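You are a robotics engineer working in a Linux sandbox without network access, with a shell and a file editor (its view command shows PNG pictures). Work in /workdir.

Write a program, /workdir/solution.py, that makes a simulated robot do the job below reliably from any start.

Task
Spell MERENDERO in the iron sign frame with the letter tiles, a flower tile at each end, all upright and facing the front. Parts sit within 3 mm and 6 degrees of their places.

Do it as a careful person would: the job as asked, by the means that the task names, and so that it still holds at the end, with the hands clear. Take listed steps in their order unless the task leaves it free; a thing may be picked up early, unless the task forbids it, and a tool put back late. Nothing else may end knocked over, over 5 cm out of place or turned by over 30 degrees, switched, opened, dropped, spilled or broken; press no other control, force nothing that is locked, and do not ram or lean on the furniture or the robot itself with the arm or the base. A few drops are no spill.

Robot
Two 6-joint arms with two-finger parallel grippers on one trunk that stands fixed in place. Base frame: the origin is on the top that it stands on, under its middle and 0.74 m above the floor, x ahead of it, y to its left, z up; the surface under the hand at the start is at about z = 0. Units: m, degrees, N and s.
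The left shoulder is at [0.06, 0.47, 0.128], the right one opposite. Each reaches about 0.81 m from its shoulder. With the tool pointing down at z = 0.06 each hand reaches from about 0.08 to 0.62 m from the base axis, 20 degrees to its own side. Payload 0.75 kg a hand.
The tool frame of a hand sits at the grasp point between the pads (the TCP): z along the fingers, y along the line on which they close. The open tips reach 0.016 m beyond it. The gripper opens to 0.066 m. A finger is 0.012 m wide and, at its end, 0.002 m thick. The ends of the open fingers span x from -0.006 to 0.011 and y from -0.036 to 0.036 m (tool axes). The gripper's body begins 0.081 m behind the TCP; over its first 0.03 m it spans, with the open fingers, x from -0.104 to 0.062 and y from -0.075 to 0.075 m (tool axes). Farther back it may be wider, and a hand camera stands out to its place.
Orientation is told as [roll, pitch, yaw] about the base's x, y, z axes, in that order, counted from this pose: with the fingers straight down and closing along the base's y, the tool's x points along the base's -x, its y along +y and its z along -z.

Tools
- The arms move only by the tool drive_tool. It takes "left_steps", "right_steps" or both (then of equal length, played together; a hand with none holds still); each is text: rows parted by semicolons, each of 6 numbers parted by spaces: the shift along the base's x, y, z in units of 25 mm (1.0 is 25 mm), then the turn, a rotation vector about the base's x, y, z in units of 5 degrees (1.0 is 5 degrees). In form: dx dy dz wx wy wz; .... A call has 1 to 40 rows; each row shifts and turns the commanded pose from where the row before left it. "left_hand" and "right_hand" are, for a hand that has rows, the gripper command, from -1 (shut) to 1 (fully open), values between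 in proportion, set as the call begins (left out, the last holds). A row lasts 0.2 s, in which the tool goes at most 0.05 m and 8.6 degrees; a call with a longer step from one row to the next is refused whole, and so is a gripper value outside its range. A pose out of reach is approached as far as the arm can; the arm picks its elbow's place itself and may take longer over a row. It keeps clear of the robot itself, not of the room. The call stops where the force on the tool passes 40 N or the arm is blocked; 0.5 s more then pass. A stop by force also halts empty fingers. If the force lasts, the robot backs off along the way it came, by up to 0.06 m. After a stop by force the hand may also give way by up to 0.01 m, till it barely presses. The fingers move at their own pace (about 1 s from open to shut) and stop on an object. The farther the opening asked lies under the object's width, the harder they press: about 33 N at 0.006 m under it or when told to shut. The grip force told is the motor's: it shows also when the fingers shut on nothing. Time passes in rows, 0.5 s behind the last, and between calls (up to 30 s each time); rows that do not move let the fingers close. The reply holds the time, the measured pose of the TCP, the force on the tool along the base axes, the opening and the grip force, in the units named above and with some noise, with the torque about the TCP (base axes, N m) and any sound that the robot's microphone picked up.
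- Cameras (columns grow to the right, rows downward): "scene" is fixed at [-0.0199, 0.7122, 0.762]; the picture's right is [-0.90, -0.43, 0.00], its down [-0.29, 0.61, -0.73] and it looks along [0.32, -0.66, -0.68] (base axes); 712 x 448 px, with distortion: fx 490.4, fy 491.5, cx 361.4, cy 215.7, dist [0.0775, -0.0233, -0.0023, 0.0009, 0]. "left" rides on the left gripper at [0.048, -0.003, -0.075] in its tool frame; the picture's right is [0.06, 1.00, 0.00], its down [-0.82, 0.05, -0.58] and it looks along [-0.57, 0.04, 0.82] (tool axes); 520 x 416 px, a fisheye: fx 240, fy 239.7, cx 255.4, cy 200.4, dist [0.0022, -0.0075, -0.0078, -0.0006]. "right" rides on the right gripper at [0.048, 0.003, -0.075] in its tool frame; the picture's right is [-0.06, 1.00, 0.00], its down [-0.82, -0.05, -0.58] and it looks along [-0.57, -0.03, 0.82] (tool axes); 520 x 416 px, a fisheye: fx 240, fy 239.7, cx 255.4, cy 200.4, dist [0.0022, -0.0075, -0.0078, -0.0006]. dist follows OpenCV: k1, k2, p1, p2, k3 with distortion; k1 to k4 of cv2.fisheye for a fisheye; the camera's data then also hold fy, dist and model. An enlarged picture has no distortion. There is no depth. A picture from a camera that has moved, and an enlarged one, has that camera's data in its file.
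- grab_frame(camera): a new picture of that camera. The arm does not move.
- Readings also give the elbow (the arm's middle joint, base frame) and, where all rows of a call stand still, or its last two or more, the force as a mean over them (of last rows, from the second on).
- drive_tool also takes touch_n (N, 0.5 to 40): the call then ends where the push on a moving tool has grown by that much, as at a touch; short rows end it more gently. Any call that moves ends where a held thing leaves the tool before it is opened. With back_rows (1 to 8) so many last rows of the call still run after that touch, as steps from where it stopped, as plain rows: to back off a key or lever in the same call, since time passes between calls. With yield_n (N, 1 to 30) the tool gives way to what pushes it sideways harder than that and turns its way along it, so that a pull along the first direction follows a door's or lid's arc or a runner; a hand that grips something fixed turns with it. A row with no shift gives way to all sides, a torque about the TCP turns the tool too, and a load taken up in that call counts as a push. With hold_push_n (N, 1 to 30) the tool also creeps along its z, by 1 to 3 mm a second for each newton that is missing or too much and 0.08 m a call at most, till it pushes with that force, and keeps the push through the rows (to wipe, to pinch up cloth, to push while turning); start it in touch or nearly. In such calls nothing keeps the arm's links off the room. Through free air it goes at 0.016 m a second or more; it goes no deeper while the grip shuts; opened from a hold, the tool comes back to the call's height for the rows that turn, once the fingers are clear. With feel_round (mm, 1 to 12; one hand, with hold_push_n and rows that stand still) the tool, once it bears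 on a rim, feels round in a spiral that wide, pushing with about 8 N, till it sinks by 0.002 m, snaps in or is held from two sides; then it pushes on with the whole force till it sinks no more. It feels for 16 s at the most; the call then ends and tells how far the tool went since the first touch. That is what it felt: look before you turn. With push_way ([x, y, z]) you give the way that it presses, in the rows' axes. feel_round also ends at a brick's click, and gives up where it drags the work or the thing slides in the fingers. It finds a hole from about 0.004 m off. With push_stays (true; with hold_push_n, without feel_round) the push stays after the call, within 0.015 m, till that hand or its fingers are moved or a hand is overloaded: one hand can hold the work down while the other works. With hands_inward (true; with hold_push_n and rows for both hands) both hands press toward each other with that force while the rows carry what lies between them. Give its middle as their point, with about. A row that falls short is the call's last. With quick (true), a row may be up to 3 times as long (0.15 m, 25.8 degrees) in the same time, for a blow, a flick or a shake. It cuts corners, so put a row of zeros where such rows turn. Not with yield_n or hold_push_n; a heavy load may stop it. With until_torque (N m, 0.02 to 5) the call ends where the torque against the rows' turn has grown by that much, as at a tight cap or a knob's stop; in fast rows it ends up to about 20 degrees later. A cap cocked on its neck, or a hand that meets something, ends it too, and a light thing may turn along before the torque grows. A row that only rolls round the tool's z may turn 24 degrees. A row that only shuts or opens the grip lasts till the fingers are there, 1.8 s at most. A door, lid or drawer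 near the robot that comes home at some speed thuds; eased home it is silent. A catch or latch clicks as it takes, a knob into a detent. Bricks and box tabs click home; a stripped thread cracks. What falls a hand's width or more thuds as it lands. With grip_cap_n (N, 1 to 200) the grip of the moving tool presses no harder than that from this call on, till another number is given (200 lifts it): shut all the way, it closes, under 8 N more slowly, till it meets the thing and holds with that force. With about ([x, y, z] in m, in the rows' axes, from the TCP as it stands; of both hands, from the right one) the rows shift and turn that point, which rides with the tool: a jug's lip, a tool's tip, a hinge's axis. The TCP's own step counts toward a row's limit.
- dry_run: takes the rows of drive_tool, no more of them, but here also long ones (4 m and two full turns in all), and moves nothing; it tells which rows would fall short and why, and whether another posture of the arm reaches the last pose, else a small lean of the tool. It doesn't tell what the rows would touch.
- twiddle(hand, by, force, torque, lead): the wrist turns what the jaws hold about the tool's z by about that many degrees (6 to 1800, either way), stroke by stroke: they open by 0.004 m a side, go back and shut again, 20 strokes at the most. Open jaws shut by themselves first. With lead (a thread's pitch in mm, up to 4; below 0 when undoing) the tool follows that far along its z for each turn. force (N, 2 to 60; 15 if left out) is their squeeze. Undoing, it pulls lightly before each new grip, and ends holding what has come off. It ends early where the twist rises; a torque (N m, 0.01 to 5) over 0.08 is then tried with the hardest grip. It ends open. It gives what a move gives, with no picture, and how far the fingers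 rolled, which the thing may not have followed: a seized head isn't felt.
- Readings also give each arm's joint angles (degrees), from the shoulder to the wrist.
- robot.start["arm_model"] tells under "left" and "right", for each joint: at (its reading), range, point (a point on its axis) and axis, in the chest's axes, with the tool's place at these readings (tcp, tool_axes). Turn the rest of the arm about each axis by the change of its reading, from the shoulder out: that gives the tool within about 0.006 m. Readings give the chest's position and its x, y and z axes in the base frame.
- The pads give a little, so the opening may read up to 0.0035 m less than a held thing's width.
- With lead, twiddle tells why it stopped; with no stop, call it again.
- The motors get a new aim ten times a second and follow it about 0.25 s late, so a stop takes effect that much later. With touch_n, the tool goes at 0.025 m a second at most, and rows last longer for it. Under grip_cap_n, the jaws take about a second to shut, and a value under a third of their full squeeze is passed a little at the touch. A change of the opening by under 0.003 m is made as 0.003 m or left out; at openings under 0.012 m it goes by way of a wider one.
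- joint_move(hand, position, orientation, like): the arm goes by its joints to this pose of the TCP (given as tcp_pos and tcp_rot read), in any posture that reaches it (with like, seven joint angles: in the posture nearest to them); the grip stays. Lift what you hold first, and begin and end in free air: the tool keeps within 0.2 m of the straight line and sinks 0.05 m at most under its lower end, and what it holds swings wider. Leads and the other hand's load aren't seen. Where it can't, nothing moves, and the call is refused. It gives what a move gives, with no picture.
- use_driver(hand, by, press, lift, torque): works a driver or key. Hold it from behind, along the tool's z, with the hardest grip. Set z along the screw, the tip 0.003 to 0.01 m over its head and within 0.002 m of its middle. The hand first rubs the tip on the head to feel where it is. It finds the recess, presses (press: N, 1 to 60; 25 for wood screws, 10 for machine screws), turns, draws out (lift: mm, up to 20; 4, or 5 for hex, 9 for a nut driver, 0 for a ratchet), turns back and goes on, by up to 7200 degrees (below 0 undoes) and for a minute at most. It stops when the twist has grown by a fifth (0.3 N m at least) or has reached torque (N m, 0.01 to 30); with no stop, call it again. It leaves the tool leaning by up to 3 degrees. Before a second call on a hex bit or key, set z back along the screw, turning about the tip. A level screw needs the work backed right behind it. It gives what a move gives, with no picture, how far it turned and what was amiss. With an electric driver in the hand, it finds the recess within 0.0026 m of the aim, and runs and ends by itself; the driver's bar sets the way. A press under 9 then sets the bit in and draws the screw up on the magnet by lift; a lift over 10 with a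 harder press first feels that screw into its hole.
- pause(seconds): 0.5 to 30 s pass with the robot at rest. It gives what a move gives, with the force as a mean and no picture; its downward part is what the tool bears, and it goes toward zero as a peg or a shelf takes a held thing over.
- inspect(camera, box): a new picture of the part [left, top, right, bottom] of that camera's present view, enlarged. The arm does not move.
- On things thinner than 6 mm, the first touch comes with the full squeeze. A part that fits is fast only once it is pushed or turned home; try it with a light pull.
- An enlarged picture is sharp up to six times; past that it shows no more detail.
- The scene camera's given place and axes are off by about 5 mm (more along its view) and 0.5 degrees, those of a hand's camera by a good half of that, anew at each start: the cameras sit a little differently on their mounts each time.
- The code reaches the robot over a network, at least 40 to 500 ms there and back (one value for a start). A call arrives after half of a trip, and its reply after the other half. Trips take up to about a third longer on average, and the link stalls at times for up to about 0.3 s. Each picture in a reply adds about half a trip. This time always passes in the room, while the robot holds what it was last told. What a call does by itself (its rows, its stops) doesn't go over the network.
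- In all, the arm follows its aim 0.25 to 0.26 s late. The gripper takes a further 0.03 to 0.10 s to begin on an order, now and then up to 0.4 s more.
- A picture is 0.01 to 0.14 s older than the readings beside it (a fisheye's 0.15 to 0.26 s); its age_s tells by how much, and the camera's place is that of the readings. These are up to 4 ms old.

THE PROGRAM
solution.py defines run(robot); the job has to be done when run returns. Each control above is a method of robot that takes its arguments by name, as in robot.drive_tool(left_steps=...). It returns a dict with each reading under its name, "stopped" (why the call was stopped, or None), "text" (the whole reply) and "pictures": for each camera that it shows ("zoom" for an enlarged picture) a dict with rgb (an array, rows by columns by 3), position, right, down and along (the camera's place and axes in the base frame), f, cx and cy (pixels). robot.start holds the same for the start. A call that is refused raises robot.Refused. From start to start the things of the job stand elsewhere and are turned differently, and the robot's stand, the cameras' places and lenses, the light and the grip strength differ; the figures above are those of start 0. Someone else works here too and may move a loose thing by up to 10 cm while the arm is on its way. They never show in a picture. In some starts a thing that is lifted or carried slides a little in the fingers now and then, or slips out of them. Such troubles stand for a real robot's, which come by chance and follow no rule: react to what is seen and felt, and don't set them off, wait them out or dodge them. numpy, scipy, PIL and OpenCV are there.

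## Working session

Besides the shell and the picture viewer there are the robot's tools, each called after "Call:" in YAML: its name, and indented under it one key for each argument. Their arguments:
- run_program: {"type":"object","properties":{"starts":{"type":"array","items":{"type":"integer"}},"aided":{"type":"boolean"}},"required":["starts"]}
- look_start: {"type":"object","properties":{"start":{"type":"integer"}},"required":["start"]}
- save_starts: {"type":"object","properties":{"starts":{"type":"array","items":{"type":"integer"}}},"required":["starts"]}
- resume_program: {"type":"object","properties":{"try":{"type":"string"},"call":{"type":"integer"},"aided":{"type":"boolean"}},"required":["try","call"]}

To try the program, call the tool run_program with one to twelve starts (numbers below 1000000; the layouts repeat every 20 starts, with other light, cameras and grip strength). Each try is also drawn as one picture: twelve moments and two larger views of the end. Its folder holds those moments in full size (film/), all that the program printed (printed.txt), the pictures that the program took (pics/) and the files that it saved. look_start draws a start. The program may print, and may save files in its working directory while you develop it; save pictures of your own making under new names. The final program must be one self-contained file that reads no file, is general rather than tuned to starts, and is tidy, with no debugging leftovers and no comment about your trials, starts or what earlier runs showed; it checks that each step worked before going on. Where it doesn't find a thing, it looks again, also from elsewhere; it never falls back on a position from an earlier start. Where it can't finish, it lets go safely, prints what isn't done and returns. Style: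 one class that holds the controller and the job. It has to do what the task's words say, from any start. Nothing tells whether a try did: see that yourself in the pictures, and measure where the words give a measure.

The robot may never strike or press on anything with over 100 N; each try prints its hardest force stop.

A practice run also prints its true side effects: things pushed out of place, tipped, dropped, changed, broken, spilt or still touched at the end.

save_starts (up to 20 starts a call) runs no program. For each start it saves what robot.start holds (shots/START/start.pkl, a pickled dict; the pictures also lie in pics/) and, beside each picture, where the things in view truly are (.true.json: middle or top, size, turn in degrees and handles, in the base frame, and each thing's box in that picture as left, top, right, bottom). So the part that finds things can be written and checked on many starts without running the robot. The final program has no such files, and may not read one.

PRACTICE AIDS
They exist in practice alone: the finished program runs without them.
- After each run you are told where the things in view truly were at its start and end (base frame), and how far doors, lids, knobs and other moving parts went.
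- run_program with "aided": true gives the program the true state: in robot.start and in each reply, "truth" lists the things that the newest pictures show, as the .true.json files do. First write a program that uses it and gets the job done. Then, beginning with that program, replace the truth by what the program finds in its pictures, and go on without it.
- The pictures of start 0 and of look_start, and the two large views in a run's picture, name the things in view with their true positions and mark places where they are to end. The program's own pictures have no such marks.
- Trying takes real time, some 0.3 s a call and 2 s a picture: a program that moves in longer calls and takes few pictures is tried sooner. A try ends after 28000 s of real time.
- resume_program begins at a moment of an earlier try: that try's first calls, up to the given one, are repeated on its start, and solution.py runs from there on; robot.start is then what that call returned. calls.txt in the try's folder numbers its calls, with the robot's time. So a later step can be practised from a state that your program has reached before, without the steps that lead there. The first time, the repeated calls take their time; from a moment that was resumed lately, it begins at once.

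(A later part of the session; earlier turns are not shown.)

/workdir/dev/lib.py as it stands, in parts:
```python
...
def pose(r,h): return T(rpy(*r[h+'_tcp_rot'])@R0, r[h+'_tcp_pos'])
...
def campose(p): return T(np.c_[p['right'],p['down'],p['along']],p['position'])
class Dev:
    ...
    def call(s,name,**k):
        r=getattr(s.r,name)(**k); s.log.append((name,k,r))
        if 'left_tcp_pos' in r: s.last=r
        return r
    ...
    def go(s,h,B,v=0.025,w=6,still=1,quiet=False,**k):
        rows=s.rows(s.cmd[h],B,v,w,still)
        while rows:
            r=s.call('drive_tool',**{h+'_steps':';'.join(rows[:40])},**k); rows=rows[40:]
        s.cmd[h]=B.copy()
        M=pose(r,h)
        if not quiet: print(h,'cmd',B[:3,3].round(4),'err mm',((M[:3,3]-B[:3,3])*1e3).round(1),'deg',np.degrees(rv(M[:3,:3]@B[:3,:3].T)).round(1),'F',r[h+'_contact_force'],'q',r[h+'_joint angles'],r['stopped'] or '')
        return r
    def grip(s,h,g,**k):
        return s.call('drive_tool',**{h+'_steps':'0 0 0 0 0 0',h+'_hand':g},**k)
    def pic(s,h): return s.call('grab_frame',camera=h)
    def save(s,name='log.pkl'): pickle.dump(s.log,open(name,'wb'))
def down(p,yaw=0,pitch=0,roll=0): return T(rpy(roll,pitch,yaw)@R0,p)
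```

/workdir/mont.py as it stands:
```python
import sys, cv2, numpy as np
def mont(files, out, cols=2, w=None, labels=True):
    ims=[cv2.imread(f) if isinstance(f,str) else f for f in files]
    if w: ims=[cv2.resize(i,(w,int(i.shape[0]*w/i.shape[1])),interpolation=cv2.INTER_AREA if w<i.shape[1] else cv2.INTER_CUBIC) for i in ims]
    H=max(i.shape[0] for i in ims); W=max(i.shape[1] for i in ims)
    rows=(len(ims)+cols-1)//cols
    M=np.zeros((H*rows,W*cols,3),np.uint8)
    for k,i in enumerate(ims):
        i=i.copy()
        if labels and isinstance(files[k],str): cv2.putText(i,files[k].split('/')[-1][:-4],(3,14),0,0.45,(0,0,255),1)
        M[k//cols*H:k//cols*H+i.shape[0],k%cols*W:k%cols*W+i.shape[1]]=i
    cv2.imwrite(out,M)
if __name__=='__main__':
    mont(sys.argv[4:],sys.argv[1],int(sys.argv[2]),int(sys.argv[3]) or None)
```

Call:
run_program:
  starts: [7]
  aided: true

```text
start 7: the program ran to its end; ended at 97 s after 84 calls; force stops 0; side effects: none; picture: runs/004_start7/film.png
truly, at the start (base frame, m): iron sign frame middle [0.285, -0.077, 0.036], turned -80.0 degrees; flower tile middle [0.36, 0.275, 0.042], turned -90.0 degrees; letter tile middle [0.26, -0.363, 0.042], turned -90.0 degrees; letter tile middle [0.26, 0.223, 0.042], turned -90.0 degrees; letter tile middle [0.36, 0.327, 0.042], turned -90.0 degrees; letter tile middle [0.36, -0.415, 0.042], turned -90.0 degrees; letter tile middle [0.26, 0.327, 0.042], turned -90.0 degrees; letter tile middle [0.26, -0.467, 0.042], turned -90.0 degrees; letter tile middle [0.26, -0.415, 0.042], turned -90.0 degrees; letter tile middle [0.36, -0.363, 0.042], turned -90.0 degrees; letter tile middle [0.26, 0.275, 0.042], turned -90.0 degrees; flower tile middle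 [0.36, 0.223, 0.042], turned -90.0 degrees
truly, at the end (base frame, m): iron sign frame middle [0.285, -0.077, 0.036], turned -80.0 degrees; flower tile middle [0.36, 0.275, 0.042], turned -90.0 degrees; letter tile middle [0.26, -0.363, 0.042], turned -90.0 degrees; letter tile middle [0.26, 0.223, 0.042], turned -90.0 degrees; letter tile middle [0.36, 0.327, 0.042], turned -90.0 degrees; letter tile middle [0.36, -0.415, 0.042], turned -90.0 degrees; letter tile middle [0.26, 0.327, 0.042], turned -90.0 degrees; letter tile middle [0.26, -0.467, 0.042], turned -90.0 degrees; letter tile middle [0.26, -0.415, 0.042], turned -90.0 degrees; letter tile middle [0.36, -0.363, 0.042], turned -90.0 degrees; letter tile middle [0.26, 0.275, 0.042], turned -90.0 degrees; flower tile middle [0.36, 0.223, 0.042], turned -90.0 degrees
err mm [-0.4  2.8 -0.8] deg [0.  1.1 0.2] F [-6.8, 16.9, -3.8] q [65.3, 33.1, 0.0, 62.0, 1.0, 85.5, -14.7] 
left cmd [0.2711 0.0018 0.123 ] err mm [-0.5  2.9 -1.6] deg [0.1 1.1 0.2] F [-6.5, 15.9, -3.5] q [65.3, 33.1, 0.0, 61.9, 1.0, 85.6, -14.7] 
left cmd [0.2711 0.0018 0.124 ] err mm [-0.6  3.1 -2.2] deg [0.1 1.1 0.1] F [-7.0, 15.8, -4.0] q [65.3, 33.1, 0.0, 61.8, 1.0, 85.8, -14.7] 
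left cmd [0.2711 0.0018 0.126 ] err mm [-1.   3.6 -3.5] deg [0.3 1.2 0.2] F [-6.0, 12.7, -3.4] q [65.3, 33.1, 0.0, 61.6, 1.0, 86.1, -14.7] 
left cmd [0.2711 0.0018 0.128 ] err mm [-0.9  3.8 -3.9] deg [0.4 1.3 0.2] F [-6.5, 12.6, -4.1] q [65.3, 33.1, 0.0, 61.3, 1.0, 86.5, -14.7] 
left cmd [0.2711 0.0018 0.127 ] err mm [-0.9  3.7 -2.7] deg [0.3 1.3 0.1] F [-4.3, 7.7, -2.9] q [65.3, 33.1, 0.0, 61.3, 1.0, 86.5, -14.7] 
left cmd [0.2711 0.0018 0.126 ] err mm [-0.9  3.6 -1.7] deg [0.3 1.2 0.1] F [-2.8, 5.6, -0.3] q [65.3, 33.1, 0.0, 61.3, 1.0, 86.5, -14.7] 
left cmd [0.2711 0.0018 0.125 ] err mm [-0.7  3.1 -0.7] deg [0.2 1.2 0.1] F [-1.4, 2.9, 1.4] q [65.3, 33.1, 0.0, 61.2, 1.0, 86.4, -14.7] 
left cmd [0.2711 0.0018 0.124 ] err mm [-0.5  2.7  0.2] deg [0.1 1.1 0.2] F [-1.6, 4.8, 0.8] q [65.3, 33.1, 0.0, 61.2, 1.0, 86.2, -14.7] 
left cmd [0.2711 0.0018 0.122 ] err mm [-0.   1.3  2. ] deg [-0.2  1.   0.2] F [1.8, -2.4, 3.9] q [65.3, 33.1, 0.0, 61.2, 1.0, 85.9, -14.7] 
left cmd [0.2711 0.0018 0.12  ] err mm [-0.4  2.1  0.6] deg [-0.1  1.   0.2] F [2.4, -6.1, 3.9] q [65.3, 33.2, 0.0, 61.9, 1.0, 85.4, -14.7] 
left cmd [0.3 0.2 0.2] err mm [ 0.7 -0.7 -2.4] deg [ 0.2  0.4 -0.3] F [8.5, -11.8, 2.3] q [48.2, 1.1, 0.0, 94.6, 0.2, 84.8, 47.9] 
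clock: 95.3
left_tcp_pos: [0.3005, 0.2003, 0.1978]
left_tcp_rot: [0.1, 0.2, -0.2]
left_contact_force: [8.3, -10.5, 2.6]
left_mean force: [8.66, -9.89, 2.88]
left_torque: [0.13, 0.26, 0.01]
left_gripper_width: 0.0
left_grasp_force: 23.2
left_joint angles: [48.2, 0.7, 0.0, 95.0, 0.2, 84.5, 48.0]
left_elbow: [0.1021, 0.4229, 0.427]
right_tcp_pos: [0.2978, -0.4515, 0.2532]
right_tcp_rot: [0.9, 0.0, 0.0]
right_contact_force: [1.0, 0.6, -0.2]
right_mean force: [0.28, 0.01, 0.02]
right_torque: [-0.02, -0.01, -0.02]
right_gripper_width: 0.0661
right_grasp_force: 0.0
right_joint angles: [3.7, -22.7, 0.0, 107.9, 0.9, 94.8, 3.7]
right_elbow: [-0.0011, -0.4739, 0.4281]
left joints allow a turn about the tool's z of: [220.0, -120.0]
chest position: [0.0001, 0.0001, 0.1281]
chest axes: [[1.0, 0.0, 0.0], [0.0, 1.0, 0.0], [0.0, 0.0, 1.0]]
0.0231
real 75.12686109542847
```

```bash
cd /workdir && head -58 runs/004_start7/printed.txt | sed 's/ 0.0,//' | cut -c1-170; ls runs/004_start7/pics/*.png | tr '\n' ' '; cd runs/004_start7/pics; python3 ../../../mont.py ../../../pics/a.png 3 0 $(ls *_left.png | sed -n 2,10p); python3 ../../../mont.py ../../../pics/b.png 3 0 $(ls *_left.png | sed -n '11,19p;21p;22p');python3 ../../../mont.py ../../../pics/c.png 3 0 *zoom.png
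```

```text
right cmd [ 0.3  -0.45  0.25] err mm [ 0.4 -0.8  3.3] deg [0.6 0.2 0.1] F [8.3, 1.7, 3.4] q [4.1, -22.0, 107.3, 0.6, 94.9, 4.0] 
left cmd [0.2   0.275 0.16 ] err mm [ 1.  -0.6  2.9] deg [-0.  -0.2 -0.2] F [5.8, -7.4, 3.9] q [54.4, -20.9, 123.8, -0.2, 77.1, 54.2] 
left cmd [0.25  0.275 0.14 ] err mm [-4.7  2.8  2.2] deg [ 0.1 -0.1 -0.1] F [-5.9, 5.0, -2.3] q [46.1, -14.7, 122.5, -0.1, 72.3, 45.9] 
left cmd [0.17  0.275 0.14 ] err mm [-0.7 -0.5  3.7] deg [-0.1 -0.2 -0.3] F [2.5, -8.5, 1.2] q [78.2, -27.9, 135.3, -21.1, 69.4, 84.8] 
left cmd [0.26  0.275 0.14 ] err mm [-4.3  1.8  2.4] deg [-0.3  1.2  0.3] F [-6.3, 5.3, -3.3] q [43.9, -12.8, 120.6, 1.1, 72.9, -46.2] 
left cmd [0.26  0.275 0.11 ] err mm [-1.9  0.1  5.7] deg [-0.5  0.9  0.2] F [-1.8, -0.4, 2.1] q [43.8, -10.6, 123.8, 1.1, 67.1, -46.5] 
left cmd [0.36  0.275 0.11 ] err mm [-5.8  2.7  2. ] deg [-0.2  1.6  0.3] F [-8.6, 5.4, -3.0] q [32.6, 3.5, 108.5, 1.0, 69.3, -57.6] 
left cmd [0.36  0.275 0.11 ] err mm [-3.5  2.2  1. ] deg [ 1.3 -0.2 -0.2] F [-1.5, 0.4, -0.9] q [33.7, 3.5, 108.6, -1.2, 68.4, 123.8] 
left cmd [0.26  0.275 0.11 ] err mm [-2.4  1.8  0.5] deg [ 1.4 -0.2 -0.1] F [7.6, -7.9, 1.2] q [45.2, -10.1, 124.4, -1.2, 66.5, 135.5] 
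left cmd [0.2572 0.0806 0.2   ] err mm [-1.7  2.3  0.5] deg [ 1.8 -0.4 -0. ] F [-5.7, 12.8, -5.9] q [63.7, 15.7, 74.4, -1.1, 91.3, 163.7] 
left cmd [0.2572 0.0806 0.12  ] err mm [-0.2 -0.3  4.7] deg [ 1.3 -0.6 -0. ] F [0.4, -1.9, 5.3] q [63.7, 17.7, 86.0, -1.1, 77.1, 163.9] 
left cmd [0.2966 0.0875 0.12  ] err mm [-2.9  3.6  1.2] deg [ 1.8 -0.3  0.3] F [-8.4, 11.2, -3.3] q [58.9, 19.9, 83.4, -1.2, 78.0, 159.3] 
left cmd [0.2178 0.0736 0.12  ] err mm [-0.9  1.2 -4.5] deg [ 2.7 -0.2 -0.1] F [6.1, -15.0, -0.2] q [68.9, 17.1, 88.8, -1.2, 76.5, 169.0] 
left cmd [0.2711 0.0018 0.12  ] err mm [-2.1  3.7 -0.1] deg [ 1.9 -0.5  0.1] F [-7.8, 16.5, -3.4] q [66.2, 33.7, 61.2, -1.2, 86.7, 166.4] 
left cmd [0.2711 0.0018 0.12  ] err mm [-2.   0.2 -6. ] deg [ 0.6 -0.3  0.4] F [5.8, -14.9, 3.2] q [66.1, 33.7, 62.3, -0.5, 84.5, 76.6] 
left cmd [0.2572 0.0806 0.12  ] err mm [-1.2 -0.3 -6.1] deg [ 1. -0.  0.] F [6.7, -15.2, -0.2] q [63.5, 18.2, 87.4, -0.5, 75.3, 73.7] 
left cmd [0.208  0.0719 0.12  ] err mm [-1.   0.  -6.2] deg [ 1.  -0.1 -0.2] F [6.1, -14.7, 0.8] q [69.9, 16.1, 90.6, -0.5, 74.2, 79.8] 
left cmd [0.2572 0.0806 0.12  ] err mm [-2.9  3.3  1.5] deg [0.3 1.3 0.3] F [-7.0, 11.3, -3.2] q [62.8, 17.1, 87.7, 1.0, 76.1, -17.2] 
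left cmd [0.2711 0.0018 0.12  ] err mm [-1.   5.5 -0.1] deg [0.4 1.3 0.1] F [-6.6, 16.4, -3.1] q [65.2, 32.8, 62.6, 1.0, 85.5, -14.8] 
small steps
left cmd [0.2721 0.0018 0.12  ] err mm [-1.   3.7 -0.1] deg [0.4 1.3 0.1] F [-8.1, 16.2, -2.8] q [65.2, 33.3, 61.8, 1.0, 85.8, -14.8] 
left cmd [0.2731 0.0018 0.12  ] err mm [-1.9  3.1 -0.8] deg [0.4 1.3 0.1] F [-7.5, 16.1, -2.6] q [65.2, 33.4, 61.7, 1.0, 85.8, -14.8] 
left cmd [0.2741 0.0018 0.12  ] err mm [-2.1  2.3 -0.3] deg [0.4 1.3 0.1] F [-8.2, 16.9, -2.9] q [65.2, 33.7, 61.2, 1.0, 86.1, -14.8] 
left cmd [0.2751 0.0018 0.12  ] err mm [-3.   2.2 -0.7] deg [0.4 1.3 0.1] F [-7.3, 14.5, -2.3] q [65.2, 33.7, 61.2, 1.0, 86.1, -14.8] 
left cmd [0.2771 0.0018 0.12  ] err mm [-2.1  3.2 -0.5] deg [0.4 1.3 0.3] F [-8.4, 16.2, -5.0] q [64.8, 33.8, 60.9, 1.0, 86.1, -15.1] 
left cmd [0.2791 0.0018 0.12  ] err mm [-3.2  2.7 -0.2] deg [0.4 1.3 0.2] F [-8.1, 17.2, -3.9] q [64.7, 34.0, 60.5, 1.0, 86.4, -15.2] 
left cmd [0.2781 0.0018 0.12  ] err mm [-2.1  2.6 -0.1] deg [0.4 1.3 0.2] F [-6.6, 13.5, -3.8] q [64.7, 34.1, 60.5, 1.0, 86.4, -15.2] 
left cmd [0.2771 0.0018 0.12  ] err mm [-1.1  2.5 -0.1] deg [0.4 1.3 0.2] F [-1.6, 5.5, 1.6] q [64.7, 34.1, 60.4, 1.0, 86.4, -15.2] 
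left cmd [0.2761 0.0018 0.12  ] err mm [-0.1  2.5 -0.2] deg [0.4 1.3 0.2] F [-1.6, 1.2, 1.0] q [64.7, 34.1, 60.4, 1.0, 86.4, -15.2] 
left cmd [0.2751 0.0018 0.12  ] err mm [ 0.8  2.5 -0.3] deg [0.4 1.3 0.2] F [3.1, -6.0, 3.3] q [64.7, 34.1, 60.4, 1.0, 86.4, -15.2] 
left cmd [0.2731 0.0018 0.12  ] err mm [ 0.5  2.6 -2.6] deg [0.6 1.4 0.2] F [4.5, -10.0, 4.4] q [65.0, 34.1, 60.9, 1.0, 86.2, -15.0] 
left cmd [0.2711 0.0018 0.12  ] err mm [ 0.5  1.9 -4.9] deg [0.7 1.4 0.2] F [6.5, -13.5, 2.5] q [65.2, 34.1, 61.3, 1.0, 85.8, -14.7] 
left cmd [0.2711 0.0028 0.12  ] err mm [-0.5  1.8 -8.2] deg [0.9 1.5 0.2] F [7.7, -16.8, 2.2] q [65.3, 34.1, 62.0, 1.0, 85.4, -14.7] 
left cmd [0.2711 0.0038 0.12  ] err mm [-0.8  1.2 -9. ] deg [1.  1.5 0.2] F [9.1, -18.8, 2.5] q [65.3, 34.1, 62.2, 1.0, 85.3, -14.7] 
left cmd [0.2711 0.0048 0.12  ] err mm [ -1.4   1.3 -10.7] deg [1.1 1.6 0.2] F [8.5, -20.8, 1.4] q [65.3, 34.0, 62.5, 1.0, 85.2, -14.7] 
left cmd [0.2711 0.0058 0.12  ] err mm [ -1.7   1.5 -11.8] deg [1.2 1.6 0.2] F [9.9, -20.6, 0.3] q [65.3, 33.8, 63.2, 1.0, 84.9, -14.7] 
left cmd [0.2711 0.0078 0.12  ] err mm [ -1.5   1.1 -11.3] deg [1.1 1.6 0.2] F [8.5, -20.3, 0.0] q [65.2, 33.4, 63.8, 1.0, 84.6, -14.8] 
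left cmd [0.2711 0.0098 0.12  ] err mm [ -2.2   1.  -11.7] deg [1.1 1.6 0.2] F [9.4, -21.1, 0.4] q [65.2, 32.9, 64.6, 1.0, 84.2, -14.8] 
left cmd [0.2711 0.0088 0.12  ] err mm [ -2.2   2.1 -11.6] deg [1.1 1.6 0.2] F [6.5, -15.5, -1.5] q [65.2, 32.9, 64.7, 1.0, 84.2, -14.8] 
left cmd [0.2711 0.0078 0.12  ] err mm [ -2.3   3.1 -10.5] deg [1.  1.6 0.2] F [-2.3, 3.8, -6.5] q [65.2, 32.9, 64.5, 1.0, 84.3, -14.8] 
left cmd [0.2711 0.0068 0.12  ] err mm [ -2.2   3.9 -10. ] deg [1.  1.6 0.2] F [-0.9, 3.7, -5.2] q [65.1, 32.9, 64.4, 1.0, 84.3, -14.8] 
left cmd [0.2711 0.0058 0.12  ] err mm [-1.8  4.4 -9.2] deg [1.  1.5 0.2] F [-3.0, 4.3, -5.7] q [65.1, 32.8, 64.3, 1.0, 84.4, -14.8] 
left cmd [0.2711 0.0038 0.12  ] err mm [-1.   4.3 -5. ] deg [0.5 1.3 0.2] F [-5.2, 11.3, -4.9] q [65.1, 32.8, 63.5, 1.0, 84.7, -14.8] 
left cmd [0.2711 0.0018 0.12  ] err mm [-0.5  4.7 -1.7] deg [0.2 1.2 0.2] F [-7.5, 15.8, -3.7] q [65.2, 32.8, 62.8, 1.0, 85.0, -14.7] 
left cmd [0.2711 0.0018 0.121 ] err mm [-0.8  3.6 -0.5] deg [0.  1.1 0.2] F [-6.7, 16.0, -4.3] q [65.3, 32.9, 62.4, 1.0, 85.3, -14.7] 
left cmd [0.2711 0.0018 0.122 ] err mm [-0.4  2.8 -0.8] deg [0.  1.1 0.2] F [-6.8, 16.9, -3.8] q [65.3, 33.1, 62.0, 1.0, 85.5, -14.7] 
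left cmd [0.2711 0.0018 0.123 ] err mm [-0.5  2.9 -1.6] deg [0.1 1.1 0.2] F [-6.5, 15.9, -3.5] q [65.3, 33.1, 61.9, 1.0, 85.6, -14.7] 
left cmd [0.2711 0.0018 0.124 ] err mm [-0.6  3.1 -2.2] deg [0.1 1.1 0.1] F [-7.0, 15.8, -4.0] q [65.3, 33.1, 61.8, 1.0, 85.8, -14.7] 
left cmd [0.2711 0.0018 0.126 ] err mm [-1.   3.6 -3.5] deg [0.3 1.2 0.2] F [-6.0, 12.7, -3.4] q [65.3, 33.1, 61.6, 1.0, 86.1, -14.7] 
left cmd [0.2711 0.0018 0.128 ] err mm [-0.9  3.8 -3.9] deg [0.4 1.3 0.2] F [-6.5, 12.6, -4.1] q [65.3, 33.1, 61.3, 1.0, 86.5, -14.7] 
left cmd [0.2711 0.0018 0.127 ] err mm [-0.9  3.7 -2.7] deg [0.3 1.3 0.1] F [-4.3, 7.7, -2.9] q [65.3, 33.1, 61.3, 1.0, 86.5, -14.7] 
left cmd [0.2711 0.0018 0.126 ] err mm [-0.9  3.6 -1.7] deg [0.3 1.2 0.1] F [-2.8, 5.6, -0.3] q [65.3, 33.1, 61.3, 1.0, 86.5, -14.7] 
left cmd [0.2711 0.0018 0.125 ] err mm [-0.7  3.1 -0.7] deg [0.2 1.2 0.1] F [-1.4, 2.9, 1.4] q [65.3, 33.1, 61.2, 1.0, 86.4, -14.7] 
left cmd [0.2711 0.0018 0.124 ] err mm [-0.5  2.7  0.2] deg [0.1 1.1 0.2] F [-1.6, 4.8, 0.8] q [65.3, 33.1, 61.2, 1.0, 86.2, -14.7] 
left cmd [0.2711 0.0018 0.122 ] err mm [-0.   1.3  2. ] deg [-0.2  1.   0.2] F [1.8, -2.4, 3.9] q [65.3, 33.1, 61.2, 1.0, 85.9, -14.7] 
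left cmd [0.2711 0.0018 0.12  ] err mm [-0.4  2.1  0.6] deg [-0.1  1.   0.2] F [2.4, -6.1, 3.9] q [65.3, 33.2, 61.9, 1.0, 85.4, -14.7] 
left cmd [0.3 0.2 0.2] err mm [ 0.7 -0.7 -2.4] deg [ 0.2  0.4 -0.3] F [8.5, -11.8, 2.3] q [48.2, 1.1, 94.6, 0.2, 84.8, 47.9] 
clock: 95.3
runs/004_start7/pics/000_left.png runs/004_start7/pics/000_right.png runs/004_start7/pics/000_scene.png runs/004_start7/pics/004_left.png runs/004_start7/pics/006_left.png runs/004_start7/pics/008_left.png runs/004_start7/pics/011_left.png runs/004_start7/pics/013_left.png runs/004_start7/pics/015_left.png runs/004_start7/pics/018_left.png runs/004_start7/pics/020_left.png runs/004_start7/pics/023_left.png runs/004_start7/pics/025_left.png runs/004_start7/pics/026_zoom.png runs/004_start7/pics/028_left.png runs/004_start7/pics/029_zoom.png runs/004_start7/pics/032_left.png runs/004_start7/pics/033_zoom.png runs/004_start7/pics/035_left.png runs/004_start7/pics/038_left.png runs/004_start7/pics/040_left.png runs/004_start7/pics/041_zoom.png runs/004_start7/pics/043_left.png runs/004_start7/pics/044_zoom.png runs/004_start7/pics/047_left.png runs/004_start7/pics/048_zoom.png runs/004_start7/pics/050_left.png runs/004_start7/pics/096_left.png runs/004_start7/pics/098_left.png 
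```

View /workdir/pics/a.png

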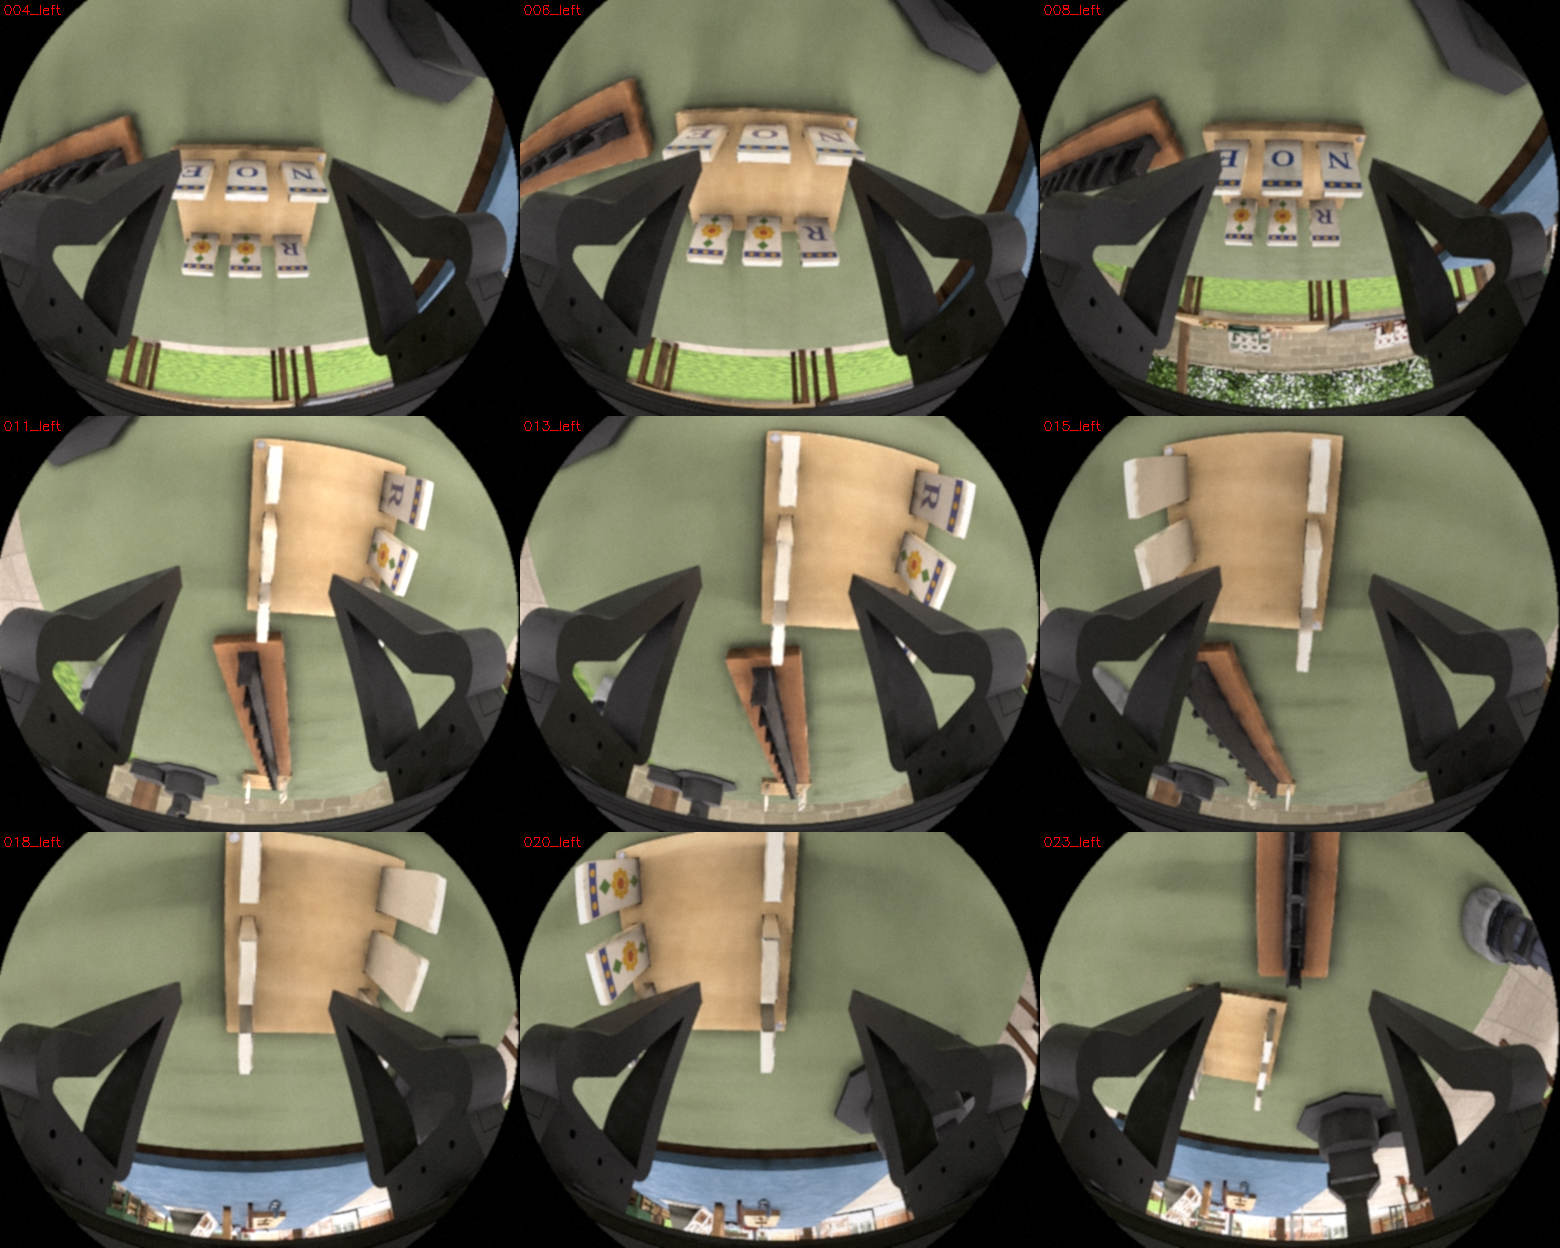

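View /workdir/pics/b.png

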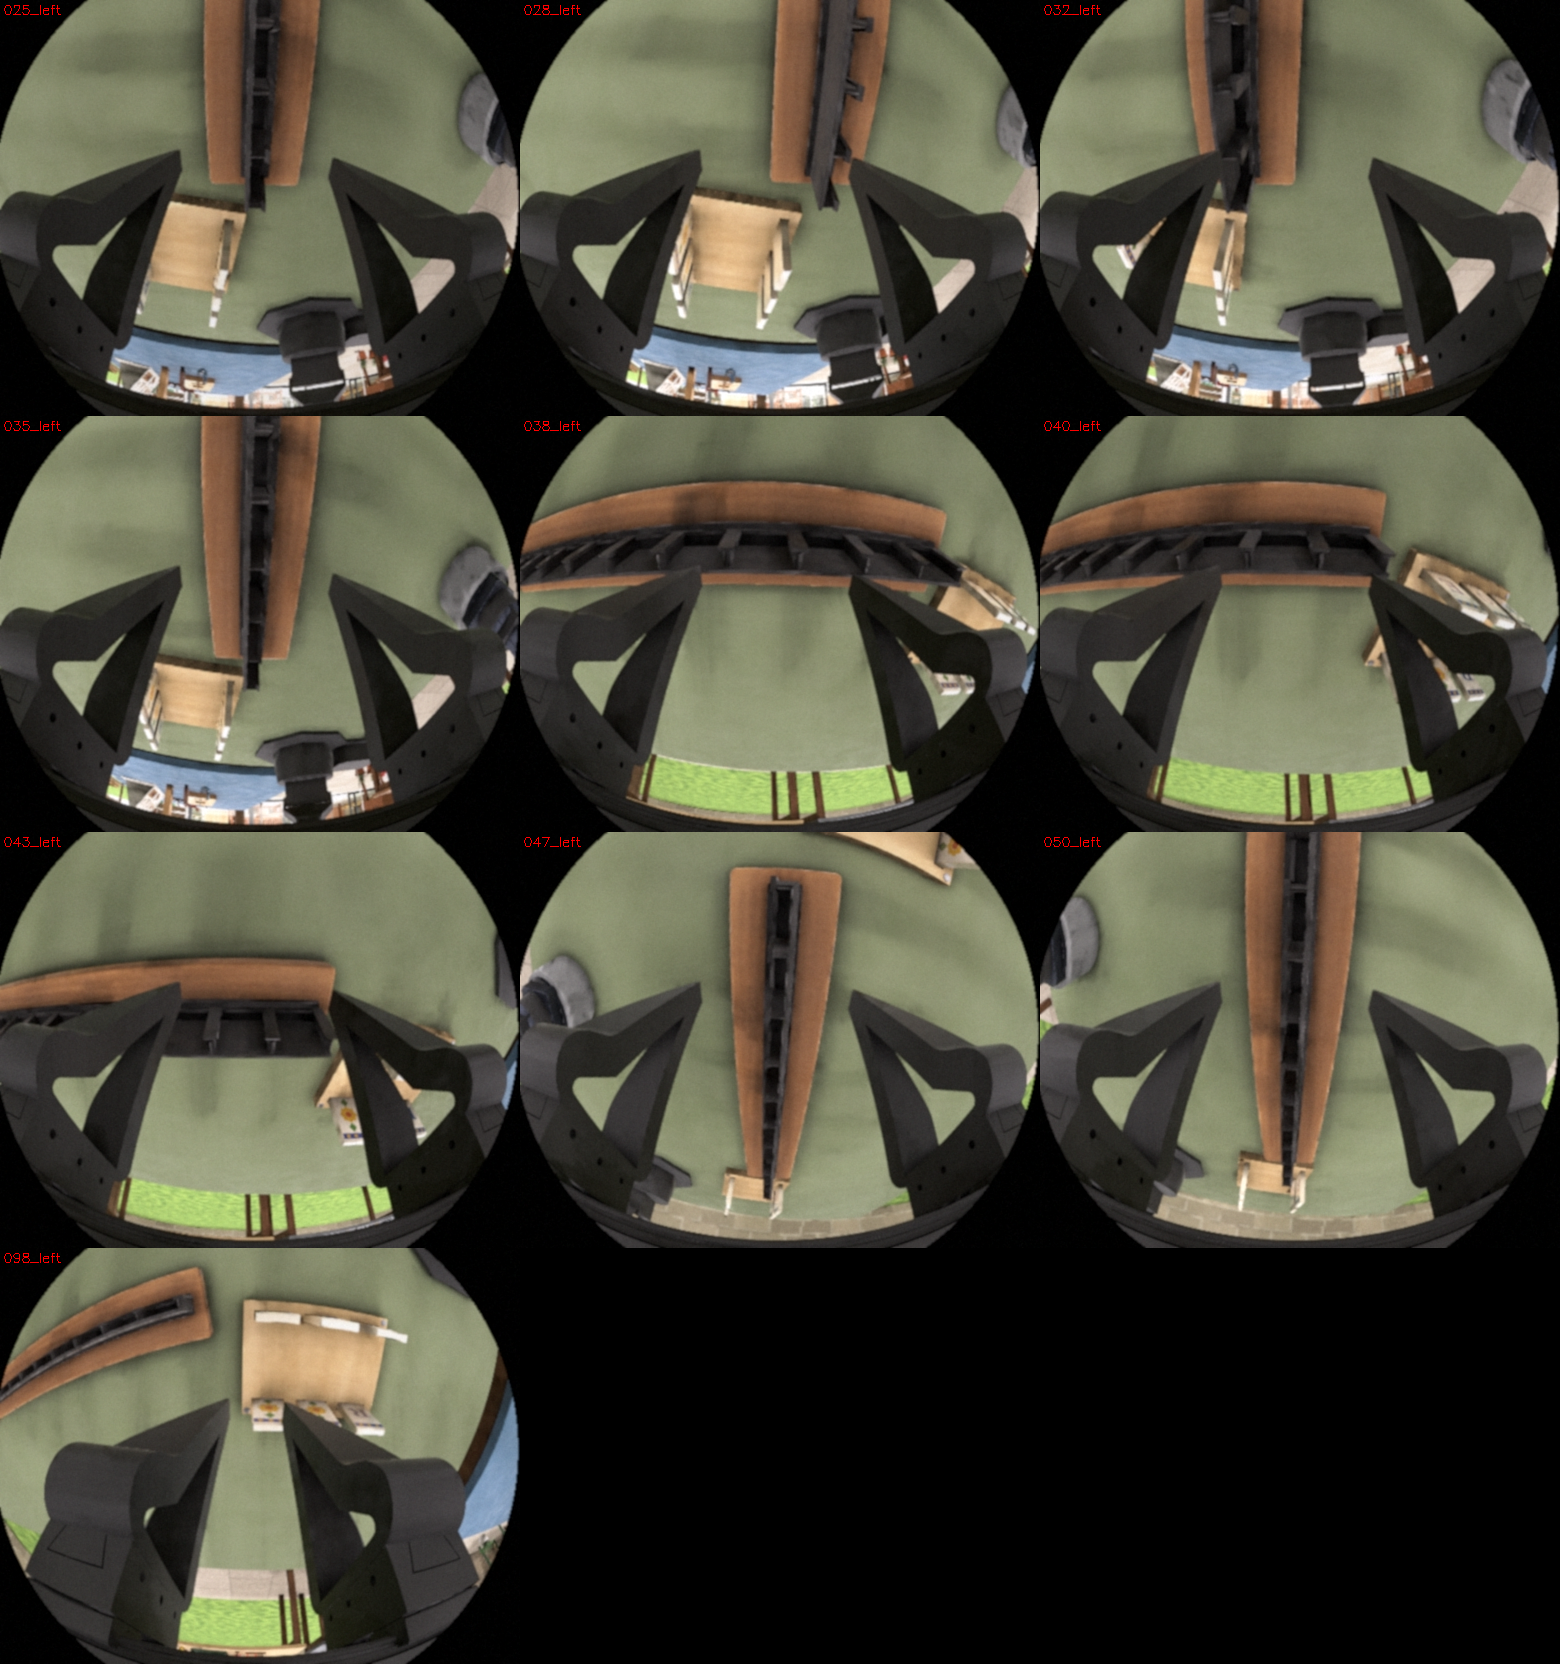

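View /workdir/pics/c.png

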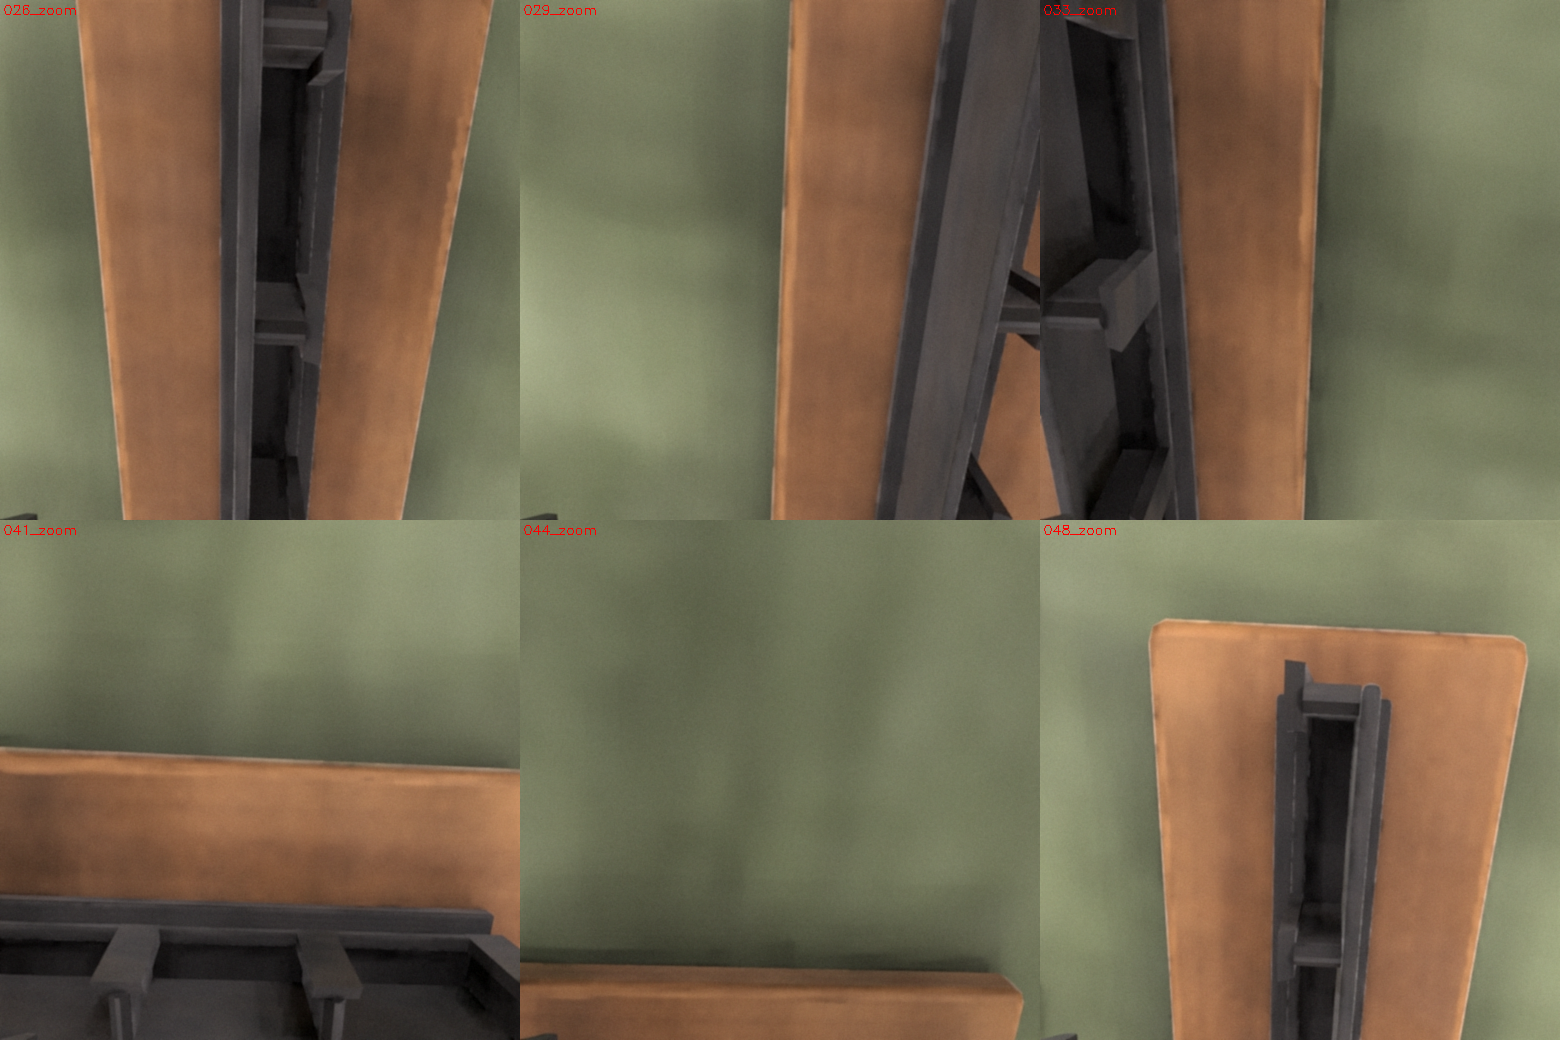

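```bash
cd /workdir && cat > solution.py <<'E'
import sys; sys.path.insert(0,'/workdir/dev')
from lib import *
import time
def run(robot):
    d=Dev(robot)
    th=robot.start['truth']
    fr=[t for t in th if t['name']=='iron sign frame'][0]
    t0=time.time()
    d.go('right',down([0.3,-0.45,0.25]))
    c=np.array(fr['centre']); a=np.radians(fr['yaw']); u=np.array([np.cos(a),np.sin(a),0]); n=np.array([-u[1],u[0],0])
    h='left'
    def zoom(p,half):
        r=d.pic(h); cam=r['pictures'][h]
        v=np.linalg.inv(campose(cam))@np.r_[p,1]; th=np.arctan2(np.hypot(v[0],v[1]),v[2]); xy=v[:2]/np.hypot(v[0],v[1])*th*cam['f']+[cam['cx'],cam['cy']]
        d.call('inspect',camera=h,box=[int(max(0,xy[0]-half)),int(max(0,xy[1]-half)),int(xy[0]+half),int(xy[1]+half)])
    def P(s,o,z): p=c+u*s+n*o; p[2]=z; return p
    Y=fr['yaw']
    d.go(h,down(P(0.28,0,0.15),Y-180)); d.go(h,down(P(0.28,0,0.035),Y-180)); zoom(P(0.22,0,0.045),85)
    d.go(h,down(P(0.28,0,0.15),Y-180)); d.go(h,down(P(0.2,-0.07,0.15),Y+90-20));d.go(h,down(P(0.2,-0.07,0.04),Y+90-20)); zoom(P(0.2,0,0.045),85)
    d.go(h,down(P(0.2,-0.07,0.15),Y+90-20));d.go(h,down(P(0.2,0,0.15),Y));d.go(h,down(P(0.2,0.07,0.15),Y-90));d.go(h,down(P(0.2,0.07,0.04),Y-90)); zoom(P(0.2,0,0.045),85)
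    d.go(h,down(P(0.2,0.07,0.12),Y-90));d.go(h,down(P(0.17,0.02,0.1),Y-180)); zoom(P(0.2,0,0.07),70)
    d.go(h,down((0.21,0.325,0.15),-90)); d.grip(h,-0.1); d.go(h,down((0.21,0.325,0.11),-90)); d.pic(h)
    B=down((0.21,0.325,0.075),-90); r=d.go(h,B,v=0.01)
    for i in range(2):
        B=B.copy(); B[:3,3]+=np.array([0.21,0.325,0.075])-pose(r,h)[:3,3]; r=d.go(h,B)
    d.pic(h)
    r=d.grip(h,-1); print(r['text']); d.pic(h)
    B=B.copy();B[2,3]+=0.04; r=d.go(h,B,v=0.01); print(r['truth'])
    d.go(h,down((0.21,0.325,0.2),-90)); d.pic(h)
    d.go(h,down(P(0.16,0,0.15),Y)); r=d.pic(h); print([t for t in r['truth'] if t['centre'][2]>0.06])
    d.call('inspect',camera=h,box=[170,30,340,200])
    d.go(h,down((0.3,0.1,0.2),0)); r=d.pic('scene'); print([t for t in r['truth'] if t['centre'][2]>0.06], r.keys())
    cam=r['pictures']['scene']; v=np.linalg.inv(campose(cam))@np.r_[0.3,0.1,0.26,1]; xy=v[:2]/v[2]*cam['f']+[cam['cx'],cam['cy']]
    d.call('inspect',camera='scene',box=[int(xy[0]-90),int(xy[1]-70),int(xy[0]+90),int(xy[1]+70)])
    d.go('right',down((0.3,-0.12,0.2),90)); d.pic('right'); d.call('inspect',camera='right',box=[150,200,370,416])
    print('real',time.time()-t0)
    d.save()
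E
```

```text
(no output)
```

Call:
run_program:
  starts: [5]
  aided: true

```text
start 5: the program ran to its end; ended at 57 s after 42 calls; force stops 0; side effects: none; picture: runs/005_start5/film.png
truly, at the start (base frame, m): iron sign frame middle [0.239, -0.027, 0.036], turned 58.0 degrees; flower tile middle [0.31, 0.325, 0.042], turned -90.0 degrees; letter tile middle [0.21, -0.313, 0.042], turned -90.0 degrees; letter tile middle [0.21, 0.273, 0.042], turned -90.0 degrees; letter tile middle [0.31, 0.377, 0.042], turned -90.0 degrees; letter tile middle [0.31, -0.365, 0.042], turned -90.0 degrees; letter tile middle [0.21, 0.377, 0.042], turned -90.0 degrees; letter tile middle [0.21, -0.417, 0.042], turned -90.0 degrees; letter tile middle [0.21, -0.365, 0.042], turned -90.0 degrees; letter tile middle [0.31, -0.313, 0.042], turned -90.0 degrees; letter tile middle [0.21, 0.325, 0.042], turned -90.0 degrees; flower tile middle [0.31, 0.273, 0.042], turned -90.0 degrees
truly, at the end (base frame, m): iron sign frame middle [0.239, -0.027, 0.036], turned 58.0 degrees; flower tile middle [0.31, 0.325, 0.042], turned -90.0 degrees; letter tile middle [0.21, -0.313, 0.042], turned -90.0 degrees; letter tile middle [0.21, 0.273, 0.042], turned -90.0 degrees; letter tile middle [0.31, 0.377, 0.042], turned -90.0 degrees; letter tile middle [0.31, -0.365, 0.042], turned -90.0 degrees; letter tile middle [0.21, 0.377, 0.042], turned -90.0 degrees; letter tile middle [0.21, -0.417, 0.042], turned -90.0 degrees; letter tile middle [0.21, -0.365, 0.042], turned -90.0 degrees; letter tile middle [0.31, -0.313, 0.042], turned -90.0 degrees; letter tile middle [0.201, 0.334, 0.045], turned -94.0 degrees; flower tile middle [0.31, 0.273, 0.042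], turned -90.0 degrees
[   1.     3.1 -100.7] F [-0.1, 0.7, -8.0] q [45.6, -23.3, 0.0, 136.3, -1.2, 69.5, -144.7] 
[{'name': 'iron sign frame', 'centre': [0.239, -0.027, 0.036], 'size': [0.468, 0.08, 0.072], 'yaw': 58.0, 'tilt': 0, 'foot_top_z': [0.0, 0.072]}, {'name': 'flower tile', 'centre': [0.31, 0.325, 0.042], 'size': [0.035, 0.008, 0.075], 'yaw': -90.0, 'tilt': 0, 'foot_top_z': [0.004, 0.079]}, {'name': 'letter tile', 'centre': [0.21, -0.313, 0.042], 'size': [0.035, 0.008, 0.075], 'yaw': -90.0, 'tilt': 0, 'foot_top_z': [0.004, 0.079]}, {'name': 'letter tile', 'centre': [0.21, 0.273, 0.042], 'size': [0.035, 0.008, 0.075], 'yaw': -90.0, 'tilt': 0, 'foot_top_z': [0.004, 0.079]}, {'name': 'letter tile', 'centre': [0.31, 0.377, 0.042], 'size': [0.035, 0.008, 0.075], 'yaw': -90.0, 'tilt': 0, 'foot_top_z': [0.004, 0.079]}, {'name': 'letter tile', 'centre': [0.31, -0.365, 0.042], 'size': [0.035, 0.008, 0.075], 'yaw': -90.0, 'tilt': 0, 'foot_top_z': [0.004, 0.079]}, {'name': 'letter tile', 'centre': [0.21, 0.377, 0.042], 'size': [0.035, 0.008, 0.075], 'yaw': -90.0, 'tilt': 0, 'foot_top_z': [0.004, 0.079]}, {'name': 'letter tile', 'centre': [0.21, -0.417, 0.042], 'size': [0.035, 0.008, 0.075], 'yaw': -90.0, 'tilt': 0, 'foot_top_z': [0.004, 0.079]}, {'name': 'letter tile', 'centre': [0.21, -0.365, 0.042], 'size': [0.035, 0.008, 0.075], 'yaw': -90.0, 'tilt': 0, 'foot_top_z': [0.004, 0.079]}, {'name': 'letter tile', 'centre': [0.31, -0.313, 0.042], 'size': [0.035, 0.008, 0.075], 'yaw': -90.0, 'tilt': 0, 'foot_top_z': [0.004, 0.079]}, {'name': 'letter tile', 'centre': [0.201, 0.334, 0.045], 'size': [0.035, 0.008, 0.075], 'yaw': -94.0, 'tilt': 22, 'foot_top_z': [0.005, 0.086]}, {'name': 'flower tile', 'centre': [0.31, 0.273, 0.042], 'size': [0.035, 0.008, 0.075], 'yaw': -90.0, 'tilt':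 0, 'foot_top_z': [0.004, 0.079]}]
left cmd [0.21  0.325 0.2  ] err mm [ 84.  -16.6  20.6] deg [   0.6    2.5 -100.8] F [-7.7, 5.0, -6.1] q [35.5, -12.9, 0.0, 105.4, -1.1, 89.3, -155.3] 
left cmd [0.3238 0.1087 0.15  ] err mm [ 88.5 -18.1  17.7] deg [  -1.8    0.2 -101. ] F [-14.7, 16.5, -7.1] q [46.5, 34.9, 0.0, 50.0, 1.5, 95.5, 3.6] 
[]
left cmd [0.3 0.1 0.2] err mm [ 87.2 -18.1  16.8] deg [  -1.4    2.1 -100.4] F [-15.8, 18.3, -10.7] q [49.4, 36.2, 0.0, 37.9, 1.3, 107.7, -50.7] 
[] dict_keys(['stopped', 'text', 'taken', 'truth', 'pictures'])
right cmd [ 0.3  -0.12  0.2 ] err mm [-2.6 -2.2  3.9] deg [-0.1  1.7 -0.1] F [-8.5, -12.7, -6.0] q [55.1, 12.9, 0.0, 77.8, 1.3, 90.4, -34.8] 
real 46.777368783950806
```

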